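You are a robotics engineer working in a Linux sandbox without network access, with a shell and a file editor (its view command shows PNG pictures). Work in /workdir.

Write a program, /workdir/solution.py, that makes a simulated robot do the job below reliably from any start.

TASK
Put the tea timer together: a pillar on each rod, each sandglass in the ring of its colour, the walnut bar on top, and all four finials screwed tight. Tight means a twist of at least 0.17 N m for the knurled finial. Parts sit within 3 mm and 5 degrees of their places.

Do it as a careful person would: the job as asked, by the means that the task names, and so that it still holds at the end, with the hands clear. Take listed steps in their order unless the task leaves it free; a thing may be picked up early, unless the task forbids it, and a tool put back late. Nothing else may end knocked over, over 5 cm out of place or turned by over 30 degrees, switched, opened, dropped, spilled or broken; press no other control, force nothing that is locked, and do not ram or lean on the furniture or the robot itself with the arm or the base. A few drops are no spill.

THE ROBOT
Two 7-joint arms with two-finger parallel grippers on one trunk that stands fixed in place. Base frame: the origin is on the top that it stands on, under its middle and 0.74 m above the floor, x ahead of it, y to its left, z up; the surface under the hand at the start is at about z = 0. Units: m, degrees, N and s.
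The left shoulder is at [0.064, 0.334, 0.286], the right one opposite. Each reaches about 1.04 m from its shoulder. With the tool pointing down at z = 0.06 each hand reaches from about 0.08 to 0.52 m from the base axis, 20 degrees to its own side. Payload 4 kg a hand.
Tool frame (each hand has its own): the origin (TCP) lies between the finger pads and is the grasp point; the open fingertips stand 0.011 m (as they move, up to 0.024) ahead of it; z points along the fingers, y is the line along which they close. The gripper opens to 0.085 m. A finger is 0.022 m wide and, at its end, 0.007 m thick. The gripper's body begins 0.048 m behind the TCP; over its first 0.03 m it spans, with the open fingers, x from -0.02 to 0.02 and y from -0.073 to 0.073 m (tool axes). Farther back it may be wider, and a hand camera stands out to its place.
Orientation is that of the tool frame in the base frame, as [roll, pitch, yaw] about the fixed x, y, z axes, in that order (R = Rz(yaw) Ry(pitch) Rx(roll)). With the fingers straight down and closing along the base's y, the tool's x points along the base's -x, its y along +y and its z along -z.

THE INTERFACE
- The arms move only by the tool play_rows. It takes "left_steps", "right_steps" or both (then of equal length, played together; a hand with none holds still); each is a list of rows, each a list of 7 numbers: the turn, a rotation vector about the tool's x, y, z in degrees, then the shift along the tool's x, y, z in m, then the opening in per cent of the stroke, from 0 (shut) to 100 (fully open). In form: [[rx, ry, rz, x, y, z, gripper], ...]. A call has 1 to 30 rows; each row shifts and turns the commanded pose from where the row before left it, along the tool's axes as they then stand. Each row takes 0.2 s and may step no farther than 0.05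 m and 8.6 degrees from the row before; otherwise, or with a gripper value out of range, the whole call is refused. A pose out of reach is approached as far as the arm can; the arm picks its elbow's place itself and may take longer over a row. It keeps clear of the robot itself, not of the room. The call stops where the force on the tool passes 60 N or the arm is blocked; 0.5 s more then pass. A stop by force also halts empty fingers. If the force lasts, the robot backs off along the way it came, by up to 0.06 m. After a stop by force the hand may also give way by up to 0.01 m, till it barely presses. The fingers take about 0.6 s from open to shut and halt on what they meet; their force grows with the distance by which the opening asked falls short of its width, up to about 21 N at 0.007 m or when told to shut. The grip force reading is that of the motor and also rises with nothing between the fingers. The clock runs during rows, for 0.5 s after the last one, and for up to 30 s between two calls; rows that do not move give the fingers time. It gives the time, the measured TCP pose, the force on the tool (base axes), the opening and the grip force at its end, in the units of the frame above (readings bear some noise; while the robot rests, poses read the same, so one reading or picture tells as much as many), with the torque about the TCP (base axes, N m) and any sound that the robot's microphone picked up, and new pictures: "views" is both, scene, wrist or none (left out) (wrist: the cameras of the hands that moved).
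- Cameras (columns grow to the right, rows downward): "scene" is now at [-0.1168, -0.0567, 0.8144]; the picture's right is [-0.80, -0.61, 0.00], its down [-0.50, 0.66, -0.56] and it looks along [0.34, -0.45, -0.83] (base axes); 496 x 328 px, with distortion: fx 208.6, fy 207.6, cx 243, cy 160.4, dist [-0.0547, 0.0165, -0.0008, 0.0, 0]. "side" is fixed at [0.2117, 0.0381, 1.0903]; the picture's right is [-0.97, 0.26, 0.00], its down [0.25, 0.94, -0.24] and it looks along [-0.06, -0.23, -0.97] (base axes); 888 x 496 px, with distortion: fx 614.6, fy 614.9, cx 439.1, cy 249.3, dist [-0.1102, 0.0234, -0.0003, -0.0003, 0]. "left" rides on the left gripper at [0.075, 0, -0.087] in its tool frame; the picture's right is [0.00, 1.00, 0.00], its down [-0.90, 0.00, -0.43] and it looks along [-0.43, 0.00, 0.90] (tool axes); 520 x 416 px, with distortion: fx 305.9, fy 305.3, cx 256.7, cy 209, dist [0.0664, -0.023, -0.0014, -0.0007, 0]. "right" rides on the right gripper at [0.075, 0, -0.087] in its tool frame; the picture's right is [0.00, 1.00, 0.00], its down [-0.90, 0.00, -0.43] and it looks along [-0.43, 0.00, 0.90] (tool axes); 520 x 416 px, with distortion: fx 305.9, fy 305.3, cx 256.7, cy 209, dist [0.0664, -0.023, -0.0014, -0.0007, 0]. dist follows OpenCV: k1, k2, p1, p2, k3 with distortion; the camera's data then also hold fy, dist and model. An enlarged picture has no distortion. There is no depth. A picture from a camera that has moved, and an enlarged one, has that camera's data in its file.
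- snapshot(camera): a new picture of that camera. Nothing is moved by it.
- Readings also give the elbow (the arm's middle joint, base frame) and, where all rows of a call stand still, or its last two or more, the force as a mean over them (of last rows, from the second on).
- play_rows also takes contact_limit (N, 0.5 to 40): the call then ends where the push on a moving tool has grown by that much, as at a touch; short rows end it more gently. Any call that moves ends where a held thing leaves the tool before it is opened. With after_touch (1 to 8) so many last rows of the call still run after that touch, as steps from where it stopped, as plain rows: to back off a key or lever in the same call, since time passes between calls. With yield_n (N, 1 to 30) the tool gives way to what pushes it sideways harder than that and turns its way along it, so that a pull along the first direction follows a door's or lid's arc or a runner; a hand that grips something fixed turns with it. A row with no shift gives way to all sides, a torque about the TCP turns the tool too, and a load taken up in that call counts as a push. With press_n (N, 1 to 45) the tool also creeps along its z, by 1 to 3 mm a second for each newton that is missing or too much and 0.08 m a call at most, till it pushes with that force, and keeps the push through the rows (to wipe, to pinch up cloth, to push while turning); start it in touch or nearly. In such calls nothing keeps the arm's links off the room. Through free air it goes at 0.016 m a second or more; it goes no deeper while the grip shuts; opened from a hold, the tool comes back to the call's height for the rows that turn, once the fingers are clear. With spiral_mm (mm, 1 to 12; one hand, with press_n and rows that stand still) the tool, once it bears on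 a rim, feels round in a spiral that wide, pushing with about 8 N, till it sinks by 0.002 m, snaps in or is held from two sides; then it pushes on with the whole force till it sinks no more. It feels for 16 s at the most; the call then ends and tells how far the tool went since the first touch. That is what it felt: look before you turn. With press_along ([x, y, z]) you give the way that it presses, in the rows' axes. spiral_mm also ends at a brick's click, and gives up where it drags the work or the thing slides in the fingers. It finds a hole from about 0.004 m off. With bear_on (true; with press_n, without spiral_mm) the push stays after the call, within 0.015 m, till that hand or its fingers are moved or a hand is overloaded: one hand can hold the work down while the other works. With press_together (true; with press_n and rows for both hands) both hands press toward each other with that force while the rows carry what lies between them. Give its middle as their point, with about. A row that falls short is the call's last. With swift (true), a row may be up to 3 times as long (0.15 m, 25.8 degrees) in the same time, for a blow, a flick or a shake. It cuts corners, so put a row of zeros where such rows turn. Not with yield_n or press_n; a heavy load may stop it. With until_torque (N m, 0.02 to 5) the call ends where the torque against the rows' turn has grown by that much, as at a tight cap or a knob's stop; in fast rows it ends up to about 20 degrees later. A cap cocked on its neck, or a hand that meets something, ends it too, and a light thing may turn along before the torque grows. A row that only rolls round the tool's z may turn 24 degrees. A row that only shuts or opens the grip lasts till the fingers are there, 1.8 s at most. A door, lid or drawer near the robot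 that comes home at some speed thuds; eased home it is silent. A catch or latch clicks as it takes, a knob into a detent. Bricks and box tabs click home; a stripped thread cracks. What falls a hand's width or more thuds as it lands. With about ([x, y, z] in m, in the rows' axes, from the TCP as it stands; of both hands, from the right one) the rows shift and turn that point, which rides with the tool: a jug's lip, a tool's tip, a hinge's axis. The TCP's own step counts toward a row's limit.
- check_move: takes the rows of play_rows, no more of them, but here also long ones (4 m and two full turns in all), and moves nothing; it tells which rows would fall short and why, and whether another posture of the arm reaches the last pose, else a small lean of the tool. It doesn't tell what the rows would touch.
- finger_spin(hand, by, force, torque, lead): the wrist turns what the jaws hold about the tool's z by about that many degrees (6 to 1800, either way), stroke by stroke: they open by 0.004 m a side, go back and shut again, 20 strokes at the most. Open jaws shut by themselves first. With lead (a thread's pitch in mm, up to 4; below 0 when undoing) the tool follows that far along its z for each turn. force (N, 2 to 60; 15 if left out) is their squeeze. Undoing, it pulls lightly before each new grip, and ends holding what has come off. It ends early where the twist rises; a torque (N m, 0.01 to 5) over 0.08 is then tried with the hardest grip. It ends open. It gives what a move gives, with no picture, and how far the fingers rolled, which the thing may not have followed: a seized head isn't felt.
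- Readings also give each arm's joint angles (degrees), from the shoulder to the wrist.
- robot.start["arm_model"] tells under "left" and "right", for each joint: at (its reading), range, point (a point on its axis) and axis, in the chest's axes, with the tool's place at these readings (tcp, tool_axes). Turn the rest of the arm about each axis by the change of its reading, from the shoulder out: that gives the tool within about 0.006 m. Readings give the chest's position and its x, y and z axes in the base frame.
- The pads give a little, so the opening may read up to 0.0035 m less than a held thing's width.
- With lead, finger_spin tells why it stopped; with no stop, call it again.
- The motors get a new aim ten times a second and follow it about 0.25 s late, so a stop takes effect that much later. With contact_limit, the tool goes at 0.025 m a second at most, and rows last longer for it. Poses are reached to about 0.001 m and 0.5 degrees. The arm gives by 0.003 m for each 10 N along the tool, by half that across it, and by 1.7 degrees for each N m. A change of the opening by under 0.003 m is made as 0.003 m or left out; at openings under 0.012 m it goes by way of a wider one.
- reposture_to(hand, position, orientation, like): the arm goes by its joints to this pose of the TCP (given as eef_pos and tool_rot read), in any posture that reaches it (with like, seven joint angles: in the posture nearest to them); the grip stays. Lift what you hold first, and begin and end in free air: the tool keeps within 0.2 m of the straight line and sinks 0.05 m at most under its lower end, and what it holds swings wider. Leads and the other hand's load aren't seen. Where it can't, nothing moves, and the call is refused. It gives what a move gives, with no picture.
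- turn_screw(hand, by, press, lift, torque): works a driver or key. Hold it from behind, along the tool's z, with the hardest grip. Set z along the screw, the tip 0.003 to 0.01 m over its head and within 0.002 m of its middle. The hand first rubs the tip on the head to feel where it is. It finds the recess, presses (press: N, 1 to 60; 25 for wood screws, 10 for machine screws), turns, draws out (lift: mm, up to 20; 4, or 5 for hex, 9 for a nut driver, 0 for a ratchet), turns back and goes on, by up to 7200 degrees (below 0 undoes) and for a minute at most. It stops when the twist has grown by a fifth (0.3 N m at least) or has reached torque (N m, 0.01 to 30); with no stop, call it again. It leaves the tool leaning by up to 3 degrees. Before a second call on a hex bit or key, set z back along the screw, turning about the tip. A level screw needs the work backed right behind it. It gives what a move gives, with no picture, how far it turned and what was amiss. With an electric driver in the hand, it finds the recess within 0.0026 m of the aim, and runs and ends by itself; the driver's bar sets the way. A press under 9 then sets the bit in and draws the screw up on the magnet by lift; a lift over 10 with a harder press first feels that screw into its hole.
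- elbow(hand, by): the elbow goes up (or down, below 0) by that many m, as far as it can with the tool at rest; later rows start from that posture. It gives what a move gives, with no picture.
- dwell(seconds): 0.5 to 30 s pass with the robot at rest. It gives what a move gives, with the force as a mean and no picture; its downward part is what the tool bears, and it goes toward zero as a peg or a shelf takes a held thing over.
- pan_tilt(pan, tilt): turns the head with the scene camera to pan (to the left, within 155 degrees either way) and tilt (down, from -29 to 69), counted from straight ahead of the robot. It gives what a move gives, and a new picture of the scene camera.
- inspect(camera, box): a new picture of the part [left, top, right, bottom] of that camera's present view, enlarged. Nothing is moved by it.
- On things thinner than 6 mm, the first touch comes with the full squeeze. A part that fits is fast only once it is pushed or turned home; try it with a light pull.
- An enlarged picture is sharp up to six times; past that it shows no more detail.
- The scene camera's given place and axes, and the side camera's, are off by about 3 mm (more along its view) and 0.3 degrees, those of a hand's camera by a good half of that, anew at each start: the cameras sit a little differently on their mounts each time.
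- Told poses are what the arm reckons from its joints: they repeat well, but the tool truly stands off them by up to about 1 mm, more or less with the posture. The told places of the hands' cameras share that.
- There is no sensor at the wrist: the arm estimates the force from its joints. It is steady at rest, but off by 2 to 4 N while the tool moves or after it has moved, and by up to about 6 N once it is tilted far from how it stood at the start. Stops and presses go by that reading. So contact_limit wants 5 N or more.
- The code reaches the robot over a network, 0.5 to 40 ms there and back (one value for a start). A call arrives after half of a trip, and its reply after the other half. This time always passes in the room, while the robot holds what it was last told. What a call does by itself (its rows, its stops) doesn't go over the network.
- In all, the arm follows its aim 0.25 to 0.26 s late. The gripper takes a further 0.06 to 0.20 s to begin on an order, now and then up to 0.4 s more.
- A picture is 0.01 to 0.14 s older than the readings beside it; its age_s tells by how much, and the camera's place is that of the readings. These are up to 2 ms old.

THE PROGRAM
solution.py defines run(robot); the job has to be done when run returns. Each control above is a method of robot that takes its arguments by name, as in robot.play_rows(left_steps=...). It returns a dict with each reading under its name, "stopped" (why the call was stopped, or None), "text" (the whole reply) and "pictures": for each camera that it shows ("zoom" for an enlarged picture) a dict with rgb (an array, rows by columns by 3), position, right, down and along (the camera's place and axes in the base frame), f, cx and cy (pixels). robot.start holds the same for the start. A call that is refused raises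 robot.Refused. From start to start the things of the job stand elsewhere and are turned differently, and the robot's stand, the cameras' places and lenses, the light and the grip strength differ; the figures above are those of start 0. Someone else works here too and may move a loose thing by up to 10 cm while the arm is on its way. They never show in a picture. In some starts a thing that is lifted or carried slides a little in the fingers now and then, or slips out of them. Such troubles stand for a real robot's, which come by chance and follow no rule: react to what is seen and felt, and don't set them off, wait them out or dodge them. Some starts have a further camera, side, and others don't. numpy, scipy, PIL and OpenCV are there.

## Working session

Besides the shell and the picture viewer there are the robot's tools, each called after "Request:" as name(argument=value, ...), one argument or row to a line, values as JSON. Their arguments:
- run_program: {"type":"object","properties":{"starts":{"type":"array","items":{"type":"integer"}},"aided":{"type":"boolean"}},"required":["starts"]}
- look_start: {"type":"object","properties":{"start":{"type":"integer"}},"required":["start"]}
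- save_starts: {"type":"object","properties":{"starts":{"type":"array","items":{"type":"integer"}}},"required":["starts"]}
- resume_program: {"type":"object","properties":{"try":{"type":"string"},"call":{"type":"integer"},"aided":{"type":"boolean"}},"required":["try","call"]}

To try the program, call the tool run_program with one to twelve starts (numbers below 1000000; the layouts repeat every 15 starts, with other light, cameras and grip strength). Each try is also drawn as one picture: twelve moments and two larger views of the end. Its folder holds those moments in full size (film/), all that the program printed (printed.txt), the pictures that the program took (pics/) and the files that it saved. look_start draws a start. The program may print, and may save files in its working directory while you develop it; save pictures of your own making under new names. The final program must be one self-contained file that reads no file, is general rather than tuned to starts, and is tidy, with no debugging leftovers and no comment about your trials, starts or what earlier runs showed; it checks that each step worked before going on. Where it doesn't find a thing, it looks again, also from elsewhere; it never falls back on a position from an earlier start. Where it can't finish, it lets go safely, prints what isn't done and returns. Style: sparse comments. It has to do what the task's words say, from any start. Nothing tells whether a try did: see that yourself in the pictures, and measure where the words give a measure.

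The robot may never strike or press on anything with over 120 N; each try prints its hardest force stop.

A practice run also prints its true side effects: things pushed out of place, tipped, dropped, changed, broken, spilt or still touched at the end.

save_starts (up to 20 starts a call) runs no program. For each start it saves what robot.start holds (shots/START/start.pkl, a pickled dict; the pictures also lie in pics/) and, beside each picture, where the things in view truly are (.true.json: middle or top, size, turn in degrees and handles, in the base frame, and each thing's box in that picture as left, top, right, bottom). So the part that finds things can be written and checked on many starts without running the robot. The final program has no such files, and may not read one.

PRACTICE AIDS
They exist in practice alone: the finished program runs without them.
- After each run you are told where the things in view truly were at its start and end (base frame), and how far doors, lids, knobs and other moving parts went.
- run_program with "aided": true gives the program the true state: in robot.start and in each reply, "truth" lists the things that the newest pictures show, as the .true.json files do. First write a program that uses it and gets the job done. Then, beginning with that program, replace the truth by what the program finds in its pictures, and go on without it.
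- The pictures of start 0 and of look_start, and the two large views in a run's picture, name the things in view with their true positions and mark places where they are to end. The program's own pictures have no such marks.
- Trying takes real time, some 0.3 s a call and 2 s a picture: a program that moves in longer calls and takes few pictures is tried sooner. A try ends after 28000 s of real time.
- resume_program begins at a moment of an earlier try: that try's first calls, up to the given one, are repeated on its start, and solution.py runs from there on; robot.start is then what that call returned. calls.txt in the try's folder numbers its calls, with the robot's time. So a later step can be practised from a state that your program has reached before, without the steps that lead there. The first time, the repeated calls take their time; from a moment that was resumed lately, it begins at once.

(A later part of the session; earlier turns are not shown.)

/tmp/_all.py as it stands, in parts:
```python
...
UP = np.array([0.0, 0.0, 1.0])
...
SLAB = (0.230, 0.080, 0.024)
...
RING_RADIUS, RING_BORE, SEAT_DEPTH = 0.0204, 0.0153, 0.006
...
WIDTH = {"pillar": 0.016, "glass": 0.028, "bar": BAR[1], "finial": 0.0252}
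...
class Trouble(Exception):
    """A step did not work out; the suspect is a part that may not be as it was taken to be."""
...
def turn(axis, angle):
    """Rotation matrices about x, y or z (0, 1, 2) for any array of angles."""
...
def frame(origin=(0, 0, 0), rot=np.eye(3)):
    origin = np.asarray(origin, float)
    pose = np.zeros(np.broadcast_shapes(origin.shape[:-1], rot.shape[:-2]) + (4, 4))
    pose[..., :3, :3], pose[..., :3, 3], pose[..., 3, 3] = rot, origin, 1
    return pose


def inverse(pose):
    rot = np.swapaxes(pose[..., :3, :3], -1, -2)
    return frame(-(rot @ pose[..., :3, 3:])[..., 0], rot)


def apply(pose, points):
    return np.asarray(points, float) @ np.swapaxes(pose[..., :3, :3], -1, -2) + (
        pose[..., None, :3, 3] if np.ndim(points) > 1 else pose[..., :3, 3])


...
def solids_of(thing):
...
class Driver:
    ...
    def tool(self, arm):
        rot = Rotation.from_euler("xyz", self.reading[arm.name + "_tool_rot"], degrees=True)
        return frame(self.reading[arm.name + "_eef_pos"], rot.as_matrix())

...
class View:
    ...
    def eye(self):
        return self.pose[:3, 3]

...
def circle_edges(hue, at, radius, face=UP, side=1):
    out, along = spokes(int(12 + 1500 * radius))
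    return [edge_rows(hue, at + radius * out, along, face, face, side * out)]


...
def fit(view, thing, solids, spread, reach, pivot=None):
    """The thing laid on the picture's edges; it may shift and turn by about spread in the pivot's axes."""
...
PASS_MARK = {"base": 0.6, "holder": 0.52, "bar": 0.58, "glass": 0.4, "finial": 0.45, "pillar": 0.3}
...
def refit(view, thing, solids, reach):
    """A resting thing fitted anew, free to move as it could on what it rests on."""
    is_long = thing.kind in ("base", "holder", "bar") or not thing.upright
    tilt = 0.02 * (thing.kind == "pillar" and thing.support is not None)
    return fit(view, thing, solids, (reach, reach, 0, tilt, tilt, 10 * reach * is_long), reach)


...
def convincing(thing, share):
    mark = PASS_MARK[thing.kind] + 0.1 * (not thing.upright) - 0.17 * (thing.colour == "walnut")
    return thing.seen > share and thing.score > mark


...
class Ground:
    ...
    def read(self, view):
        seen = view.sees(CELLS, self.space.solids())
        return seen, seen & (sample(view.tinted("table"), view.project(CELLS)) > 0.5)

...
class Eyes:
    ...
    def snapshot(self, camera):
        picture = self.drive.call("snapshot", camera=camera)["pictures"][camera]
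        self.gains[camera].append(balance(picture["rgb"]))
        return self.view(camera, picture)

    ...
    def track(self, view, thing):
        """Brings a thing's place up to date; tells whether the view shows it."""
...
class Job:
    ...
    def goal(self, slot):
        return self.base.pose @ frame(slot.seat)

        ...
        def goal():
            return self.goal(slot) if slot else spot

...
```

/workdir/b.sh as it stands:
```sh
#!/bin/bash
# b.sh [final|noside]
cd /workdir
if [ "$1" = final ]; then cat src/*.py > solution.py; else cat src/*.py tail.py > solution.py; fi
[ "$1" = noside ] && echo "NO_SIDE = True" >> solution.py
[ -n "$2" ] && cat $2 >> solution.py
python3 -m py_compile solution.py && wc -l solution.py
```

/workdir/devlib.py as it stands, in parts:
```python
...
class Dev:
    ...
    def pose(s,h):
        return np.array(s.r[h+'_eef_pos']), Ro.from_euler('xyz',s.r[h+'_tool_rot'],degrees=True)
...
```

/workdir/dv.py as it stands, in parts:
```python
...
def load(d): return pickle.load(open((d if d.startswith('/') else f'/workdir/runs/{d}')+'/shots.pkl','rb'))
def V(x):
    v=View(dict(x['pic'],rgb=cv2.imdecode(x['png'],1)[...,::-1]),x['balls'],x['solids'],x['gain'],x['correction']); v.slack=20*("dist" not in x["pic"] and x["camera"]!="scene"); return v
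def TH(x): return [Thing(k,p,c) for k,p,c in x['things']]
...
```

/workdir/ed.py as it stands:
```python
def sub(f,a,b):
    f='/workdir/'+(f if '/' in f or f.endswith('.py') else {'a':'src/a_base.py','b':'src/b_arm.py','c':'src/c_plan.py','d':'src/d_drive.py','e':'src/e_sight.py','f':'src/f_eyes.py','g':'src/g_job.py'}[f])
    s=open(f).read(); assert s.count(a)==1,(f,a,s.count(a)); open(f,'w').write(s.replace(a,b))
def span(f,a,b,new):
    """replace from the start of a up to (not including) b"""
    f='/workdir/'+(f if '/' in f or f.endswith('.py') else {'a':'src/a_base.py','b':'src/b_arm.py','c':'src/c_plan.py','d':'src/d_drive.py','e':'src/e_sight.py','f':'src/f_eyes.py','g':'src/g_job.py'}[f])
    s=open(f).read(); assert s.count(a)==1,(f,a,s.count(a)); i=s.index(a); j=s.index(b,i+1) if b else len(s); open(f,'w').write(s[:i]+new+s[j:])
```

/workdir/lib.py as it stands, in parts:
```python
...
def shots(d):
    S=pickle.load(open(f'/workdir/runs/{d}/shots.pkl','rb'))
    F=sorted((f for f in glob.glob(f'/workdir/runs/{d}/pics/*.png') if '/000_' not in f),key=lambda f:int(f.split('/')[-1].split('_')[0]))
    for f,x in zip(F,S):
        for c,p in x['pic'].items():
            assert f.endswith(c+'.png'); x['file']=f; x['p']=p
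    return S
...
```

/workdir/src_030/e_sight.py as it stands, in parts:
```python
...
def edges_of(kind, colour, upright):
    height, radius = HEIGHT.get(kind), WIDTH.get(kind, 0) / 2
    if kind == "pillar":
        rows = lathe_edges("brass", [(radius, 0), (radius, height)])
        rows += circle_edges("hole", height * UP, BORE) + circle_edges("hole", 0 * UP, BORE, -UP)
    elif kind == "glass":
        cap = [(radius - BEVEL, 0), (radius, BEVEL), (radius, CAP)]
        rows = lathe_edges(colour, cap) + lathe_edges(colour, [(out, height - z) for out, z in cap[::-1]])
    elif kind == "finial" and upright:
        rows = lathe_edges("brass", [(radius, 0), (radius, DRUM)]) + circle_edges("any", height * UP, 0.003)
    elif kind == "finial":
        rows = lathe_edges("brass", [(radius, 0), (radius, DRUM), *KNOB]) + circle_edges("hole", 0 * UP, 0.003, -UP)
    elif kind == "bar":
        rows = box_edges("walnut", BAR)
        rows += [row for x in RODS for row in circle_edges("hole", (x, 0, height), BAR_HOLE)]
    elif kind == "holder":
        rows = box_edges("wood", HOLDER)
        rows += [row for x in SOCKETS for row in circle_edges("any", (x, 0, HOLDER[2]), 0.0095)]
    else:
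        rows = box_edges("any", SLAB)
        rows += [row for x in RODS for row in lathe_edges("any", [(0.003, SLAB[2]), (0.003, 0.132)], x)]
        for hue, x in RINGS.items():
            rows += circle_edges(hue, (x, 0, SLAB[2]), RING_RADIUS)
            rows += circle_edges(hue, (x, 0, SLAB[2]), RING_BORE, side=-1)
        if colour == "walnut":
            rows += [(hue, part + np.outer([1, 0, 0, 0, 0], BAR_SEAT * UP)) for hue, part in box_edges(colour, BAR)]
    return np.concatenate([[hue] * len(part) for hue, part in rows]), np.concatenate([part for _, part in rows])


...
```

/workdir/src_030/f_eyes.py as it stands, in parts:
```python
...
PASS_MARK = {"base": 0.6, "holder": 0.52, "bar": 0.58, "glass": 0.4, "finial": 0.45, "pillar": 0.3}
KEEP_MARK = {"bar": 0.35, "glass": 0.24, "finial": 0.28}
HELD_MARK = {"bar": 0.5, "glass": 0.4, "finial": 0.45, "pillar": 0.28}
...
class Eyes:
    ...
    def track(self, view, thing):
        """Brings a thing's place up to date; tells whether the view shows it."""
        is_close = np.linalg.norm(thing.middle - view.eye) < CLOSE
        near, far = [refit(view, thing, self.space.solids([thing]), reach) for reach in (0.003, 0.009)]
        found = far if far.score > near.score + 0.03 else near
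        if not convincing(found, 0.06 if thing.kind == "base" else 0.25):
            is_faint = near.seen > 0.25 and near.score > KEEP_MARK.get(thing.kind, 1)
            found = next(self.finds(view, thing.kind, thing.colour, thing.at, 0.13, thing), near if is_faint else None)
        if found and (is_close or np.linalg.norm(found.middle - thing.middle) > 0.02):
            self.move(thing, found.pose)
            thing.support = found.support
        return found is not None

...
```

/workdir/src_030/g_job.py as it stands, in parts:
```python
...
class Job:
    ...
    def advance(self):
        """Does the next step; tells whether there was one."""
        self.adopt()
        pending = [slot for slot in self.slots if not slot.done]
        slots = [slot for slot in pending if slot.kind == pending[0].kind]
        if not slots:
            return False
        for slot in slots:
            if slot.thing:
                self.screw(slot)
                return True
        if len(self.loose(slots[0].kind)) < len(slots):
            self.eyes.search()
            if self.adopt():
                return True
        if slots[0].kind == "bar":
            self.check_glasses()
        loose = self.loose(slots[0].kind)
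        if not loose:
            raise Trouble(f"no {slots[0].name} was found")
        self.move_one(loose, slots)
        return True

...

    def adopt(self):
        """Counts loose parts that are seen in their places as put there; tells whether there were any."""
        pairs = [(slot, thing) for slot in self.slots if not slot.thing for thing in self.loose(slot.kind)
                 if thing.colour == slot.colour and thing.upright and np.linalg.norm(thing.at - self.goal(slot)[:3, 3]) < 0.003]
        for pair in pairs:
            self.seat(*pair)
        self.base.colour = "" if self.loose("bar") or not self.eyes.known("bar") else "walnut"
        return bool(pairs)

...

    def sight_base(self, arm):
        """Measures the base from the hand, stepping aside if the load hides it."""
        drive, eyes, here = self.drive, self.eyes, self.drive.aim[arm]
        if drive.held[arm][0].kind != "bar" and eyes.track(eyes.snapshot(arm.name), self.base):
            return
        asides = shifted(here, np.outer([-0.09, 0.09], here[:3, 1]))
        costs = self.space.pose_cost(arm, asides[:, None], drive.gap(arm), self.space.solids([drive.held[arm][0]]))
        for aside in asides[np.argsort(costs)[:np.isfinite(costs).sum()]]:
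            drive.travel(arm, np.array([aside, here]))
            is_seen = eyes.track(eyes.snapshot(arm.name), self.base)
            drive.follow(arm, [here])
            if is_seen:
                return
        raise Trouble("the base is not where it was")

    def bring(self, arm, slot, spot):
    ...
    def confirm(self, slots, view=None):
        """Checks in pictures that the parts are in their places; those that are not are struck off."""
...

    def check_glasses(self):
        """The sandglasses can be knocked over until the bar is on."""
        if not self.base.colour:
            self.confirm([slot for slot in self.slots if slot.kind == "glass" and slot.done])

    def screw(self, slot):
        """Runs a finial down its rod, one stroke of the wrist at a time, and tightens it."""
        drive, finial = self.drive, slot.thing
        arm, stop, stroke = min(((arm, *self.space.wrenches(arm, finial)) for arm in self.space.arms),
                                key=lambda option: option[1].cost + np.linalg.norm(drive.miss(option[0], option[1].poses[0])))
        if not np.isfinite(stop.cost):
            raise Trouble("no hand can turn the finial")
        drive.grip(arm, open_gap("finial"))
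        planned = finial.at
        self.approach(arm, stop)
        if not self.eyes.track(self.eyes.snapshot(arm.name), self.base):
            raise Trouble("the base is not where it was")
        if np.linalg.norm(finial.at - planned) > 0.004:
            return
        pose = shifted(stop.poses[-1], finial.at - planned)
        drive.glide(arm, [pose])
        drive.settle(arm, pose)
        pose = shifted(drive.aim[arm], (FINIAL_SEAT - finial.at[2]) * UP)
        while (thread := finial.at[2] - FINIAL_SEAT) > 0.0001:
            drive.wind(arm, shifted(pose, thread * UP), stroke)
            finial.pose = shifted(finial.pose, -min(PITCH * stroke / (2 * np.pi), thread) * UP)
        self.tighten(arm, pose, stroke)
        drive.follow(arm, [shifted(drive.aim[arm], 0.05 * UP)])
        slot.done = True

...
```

```bash
cd /workdir && ls runs/*/shots.pkl | wc -l; cat > t48.py <<'E'
from dv import *
import os
if not os.path.exists('/tmp/bb.pkl'):
    F=[]
    for d in sorted(glob.glob('runs/02[36789]_*/shots.pkl')):
        S=load(d[5:-10])
        for i,x in enumerate(S[:-1]):
            b=[t for t in x['things'] if t[0]=='base']
            if b and b[0][2]=='walnut' and x['camera'] in('left','right') and 'dist' in x['pic'] and x['tag'] in('screw','insert','put','sight_base'):
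                F.append(dict(x,run=d[5:-10],i=i,truth=None,things=S[i+1]['things']))
    pickle.dump(F,open('/tmp/bb.pkl','wb'))
F=pickle.load(open('/tmp/bb.pkl','rb'))[::int(sys.argv[1])]; rng=np.random.default_rng(0); R=[]
for x in F:
    v=V(x); v.slack=float(sys.argv[2]); T=TH(x); b=[t for t in T if t.kind=='base'][0]; on=[t for t in T if t is not b and np.abs(apply(inverse(b.pose),t.at))[1]<.005]
    def sc(D):
        sol=[s for t in T if t is not b for s in solids_of(replace(t,pose=D@t.pose) if t in on else t)]
        return refit(v,replace(b,pose=D@b.pose),sol,.003)
    t=sc(np.eye(4)); L=rng.uniform(.012,.08)*rng.choice([-1,1])
    R.append((t.score,t.seen,np.linalg.norm(t.at-b.at)*1e3,sc(frame(L*b.pose[:3,0])).score,sc(frame(L*turn(2,rng.uniform(0,6.3))[:,0])).score))
R=np.array(R); R=R[R[:,1]>.06]; print(len(R),'true',np.percentile(R[:,0],[0,1,5,50]).round(2),'shift',np.percentile(R[:,2],[50,95,100]).round(2),'along',np.percentile(R[:,3],[50,90,100]).round(2),'any',np.percentile(R[:,4],[50,90,99,100]).round(2))
E
export OMP_NUM_THREADS=1 OPENBLAS_NUM_THREADS=1; python3 t48.py 1 0; python3 t48.py 1 20
python3 - <<'E'
from ed import *
sub('e','''            rows += circle_edges(hue, (x, 0, SLAB[2]), RING_BORE, side=-1)
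''','''            rows += circle_edges(hue, (x, 0, SLAB[2]), RING_BORE, side=-1) * (colour != "walnut")
''')
E
python3 t48.py 1 0 & python3 t48.py 1 20; wait
```

```text
59
573 true [0.41 0.47 0.52 0.72] shift [0.04 0.4  1.56] along [0.36 0.62 0.79] any [0.12 0.24 0.5  0.77]
573 true [0.46 0.51 0.57 0.76] shift [0.04 0.39 1.56] along [0.38 0.64 0.88] any [0.14 0.26 0.52 0.78]
576 true [0.4  0.48 0.54 0.75] shift [0.05 0.42 1.56] along [0.4  0.62 0.79] any [0.12 0.25 0.5  0.77]
576 true [0.45 0.53 0.6  0.8 ] shift [0.05 0.4  1.56] along [0.42 0.64 0.88] any [0.14 0.27 0.52 0.78]
```

```bash
cd /workdir && cp src_030/e_sight.py src/e_sight.py && grep -H -A0 "track base False" runs/02[36789]_*/log.txt | grep -v "/0\.0" | cut -c1-150; grep -h "correction" runs/02[36789]_*/log.txt | sed 's/.*sc //; s/>//' | sort -n | head -8 | tr '\n' ' '
```

```text
runs/023_start31/log.txt:  track base False sc 0.45/1.00 at [ 0.1601  0.005  -0.    ] d [0. 0. 0.] tilt 0.0 yaw -90.35
--
runs/023_start31/log.txt:  track base False sc 0.51/0.98 at [ 0.1601  0.005  -0.    ] d [0. 0. 0.] tilt 0.0 yaw -90.35
--
runs/023_start31/log.txt:  track base False sc 0.46/0.98 at [ 0.1601  0.005  -0.    ] d [0. 0. 0.] tilt 0.0 yaw -90.35
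--
--
runs/023_start35/log.txt:  track base False sc 0.59/0.47 at [ 0.2502 -0.3069  0.    ] d [0. 0. 0.] tilt 0.0 yaw -45.19
--
runs/023_start35/log.txt:    track base False sc 0.58/0.47 at [ 0.2497 -0.3068  0.    ] d [0. 0. 0.] tilt 0.0 yaw -45.15
--
runs/023_start37/log.txt:  track base False sc 0.57/0.99 at [ 0.2515 -0.3077  0.    ] d [0. 0. 0.] tilt 0.0 yaw -44.86
--
--
--
--
--
runs/026_start68/log.txt:  track base False sc 0.60/1.00 at [0.1598 0.0052 0.    ] d [0. 0. 0.] tilt 0.0 yaw -89.90
--
runs/026_start68/log.txt:  track base False sc 0.55/0.98 at [0.1597 0.0061 0.    ] d [0. 0. 0.] tilt 0.0 yaw -89.96
--
runs/027_start68/log.txt:  track base False sc 0.60/1.00 at [0.16  0.005 0.   ] d [0. 0. 0.] tilt 0.0 yaw -89.89
--
runs/027_start68/log.txt:  track base False sc 0.59/0.99 at [0.16  0.005 0.   ] d [0. 0. 0.] tilt 0.0 yaw -89.89
--
runs/027_start68/log.txt:  track base False sc 0.52/0.98 at [0.16  0.005 0.   ] d [0. 0. 0.] tilt 0.0 yaw -89.89
--
--
--
--
runs/029_start35/log.txt:    track base False sc 0.42/0.24 at [ 0.2513 -0.3075  0.    ] d [0. 0. 0.] tilt 0.0 yaw -45.03
--
runs/029_start68/log.txt:  track base False sc 0.56/0.98 at [0.1596 0.006  0.    ] d [0. 0. 0.] tilt 0.0 yaw -89.71
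0.75/1.00 0.75/1.00 0.79/1.00 0.79/1.00 0.79/1.00 0.79/1.00 0.80/1.00 0.80/1.00 
```

```bash
cd /workdir && python3 - <<'E'
from ed import *
sub('f','KEEP_MARK = {"bar": 0.35,','KEEP_MARK = {"base": 0.3, "bar": 0.35,')
sub('f','''        if not convincing(found, 0.06 if thing.kind == "base" else 0.25):
            is_faint = near.seen > 0.25 and''','''        share = 0.06 if thing.kind == "base" else 0.25
        if not convincing(found, share):
            is_faint = near.seen > share and''')
sub('g','''        if not self.eyes.track(self.eyes.snapshot(arm.name), self.base):
            raise Trouble("the base is not where it was")
''','''        if not self.eyes.track(self.eyes.snapshot(arm.name), self.base):
            self.space.refused.append((arm, stop.poses[0]))
            raise Trouble("the base is not seen where it was")
''')
sub('g','''                return
        raise Trouble("the base is not where it was")''','''                return
        self.space.refused.append((arm, here))
        raise Trouble("the base is not seen where it was")''')
E
cat > t49.py <<'E'
from dv import *
import os,collections
if not os.path.exists('/tmp/cf.pkl'):
    F=[]
    for d in sorted(glob.glob('runs/02[36789]_*/shots.pkl')):
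        S=load(d[5:-10])
        for i,x in enumerate(S[:-1]):
            if x['tag'] in('put','look_at') and x['camera'] not in x['held'] and 'dist' in x['pic']: F.append(dict(x,run=d[5:-10],i=i,truth=None,things=S[i+1]['things']))
    pickle.dump(F,open('/tmp/cf.pkl','wb'))
D=collections.defaultdict(list)
for x in pickle.load(open('/tmp/cf.pkl','rb')):
    v=V(x); v.slack=float(sys.argv[1]); T=TH(x); b=[t for t in T if t.kind=='base']
    if not b: continue
    on=[t for t in T if t.kind in WIDTH and t.upright and (np.abs(apply(inverse(b[0].pose),t.at))[:2]<[.1,.002]).all()]; tool=x['tools'][x['camera']]
    if x['tag']=='put':
        order=['pillar','glass','bar','finial']
        if not on: continue
        k=max((t.kind for t in on),key=order.index); on=[min((t for t in on if t.kind==k),key=lambda t:np.linalg.norm((t.at-tool[:3,3])[:2]))]
    else: on=[t for t in on if t.kind=='glass' and not b[0].colour]
    for t in on:
        f=fit(v,t,[s for u in T if u is not t for s in solids_of(u)],(0.001,0.001,0.002,0.02,0.02,0),0.003)
        if f.seen>.25: D[x['tag'],t.kind,t.colour].append((f.score,np.linalg.norm(f.at-t.at+.002*UP)*1e3,np.abs(f.pose-t.pose)[:3,:3].max()/15*1e3))
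for k,a in sorted(D.items()):
    a=np.array(a); print(k,len(a),'score',np.percentile(a[:,0],[0,2,10,50]).round(2),'off',np.percentile(a[:,1:].max(1),[50,90,98,100]).round(1),'fail',((a[:,0]<PASS_MARK[k[1]])|(a[:,1:].max(1)>4.5)).sum())
E
export OMP_NUM_THREADS=1 OPENBLAS_NUM_THREADS=1; python3 t49.py 0; python3 t49.py 20
```

```text
('look_at', 'glass', 'green') 56 score [0.53 0.59 0.62 0.69] off [1.9 2.8 3.6 5.8] fail 1
('look_at', 'glass', 'red') 48 score [0.55 0.55 0.59 0.66] off [2.  2.9 3.1 3.2] fail 0
('look_at', 'glass', 'yellow') 48 score [0.49 0.49 0.51 0.61] off [2.3 3.1 3.6 3.8] fail 0
('put', 'bar', '') 32 score [0.7  0.72 0.76 0.85] off [1.3 1.8 2.  2.2] fail 0
('put', 'finial', '') 118 score [0.16 0.33 0.62 0.73] off [2.5 3.1 4.2 4.8] fail 5
('put', 'glass', 'green') 33 score [0.61 0.63 0.64 0.69] off [1.3 1.7 2.2 2.5] fail 0
('put', 'glass', 'red') 32 score [0.63 0.64 0.68 0.75] off [1.1 1.6 2.3 2.7] fail 0
('put', 'glass', 'yellow') 32 score [0.41 0.42 0.49 0.57] off [1.5 2.3 2.6 2.8] fail 0
('put', 'pillar', '') 133 score [0.14 0.21 0.3  0.37] off [1.9 2.4 2.8 2.9] fail 14
('look_at', 'glass', 'green') 56 score [0.52 0.62 0.64 0.71] off [2.  2.8 3.6 5.8] fail 1
('look_at', 'glass', 'red') 48 score [0.55 0.55 0.59 0.67] off [2.1 2.9 3.1 3.2] fail 0
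('look_at', 'glass', 'yellow') 48 score [0.57 0.58 0.63 0.69] off [2.2 3.  3.7 4. ] fail 0
('put', 'bar', '') 32 score [0.72 0.73 0.78 0.86] off [1.3 1.8 2.  2.2] fail 0
('put', 'finial', '') 118 score [0.17 0.34 0.64 0.75] off [2.5 3.1 3.8 4.9] fail 6
('put', 'glass', 'green') 33 score [0.63 0.64 0.67 0.73] off [1.3 1.7 2.5 2.5] fail 0
('put', 'glass', 'red') 32 score [0.64 0.65 0.7  0.77] off [1.3 1.6 2.3 2.7] fail 0
('put', 'glass', 'yellow') 32 score [0.54 0.54 0.59 0.69] off [1.6 2.3 2.7 2.7] fail 0
('put', 'pillar', '') 133 score [0.14 0.21 0.3  0.39] off [1.9 2.5 2.9 3.2] fail 13
```

```bash
cd /workdir && python3 - <<'E'
from ed import *
span('g','    def check_glasses(self):','    def screw(self','''    def check_unfixed(self):
        """The sandglasses can be knocked over until the bar is on, and a finial can fall until it is screwed on."""
        self.confirm([slot for slot in self.slots
                      if slot.thing and (not slot.done or slot.kind == "glass" and not self.base.colour)])

''')
import re
s=open('src/g_job.py').read().replace('check_glasses','check_unfixed'); open('src/g_job.py','w').write(s)
E
grep -n check_glasses *.py | grep -v solution; ./b.sh dev x3.py && python3 fake.py 2
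```

```text
2338 solution.py
calls 13 cpu 19 
reposture_to
```

```bash
cd /workdir && python3 - <<'E'
from ed import *
sub('g','''                 if thing.colour == slot.colour and thing.upright and np.linalg.norm(thing.at - self.goal(slot)[:3, 3]) < 0.003]
''','''                 if self.fills(slot, thing)]
''')
sub('g','''    def adopt(self):''','''    def fills(self, slot, thing):
        x, y, above = thing.at - self.goal(slot)[:3, 3]
        return thing.colour == slot.colour and thing.upright and np.hypot(x, y) < 0.003 and -0.008 < above < 0.003

    def adopt(self):''')
E
./b.sh dev x3.py
```

```text
2342 solution.py
```

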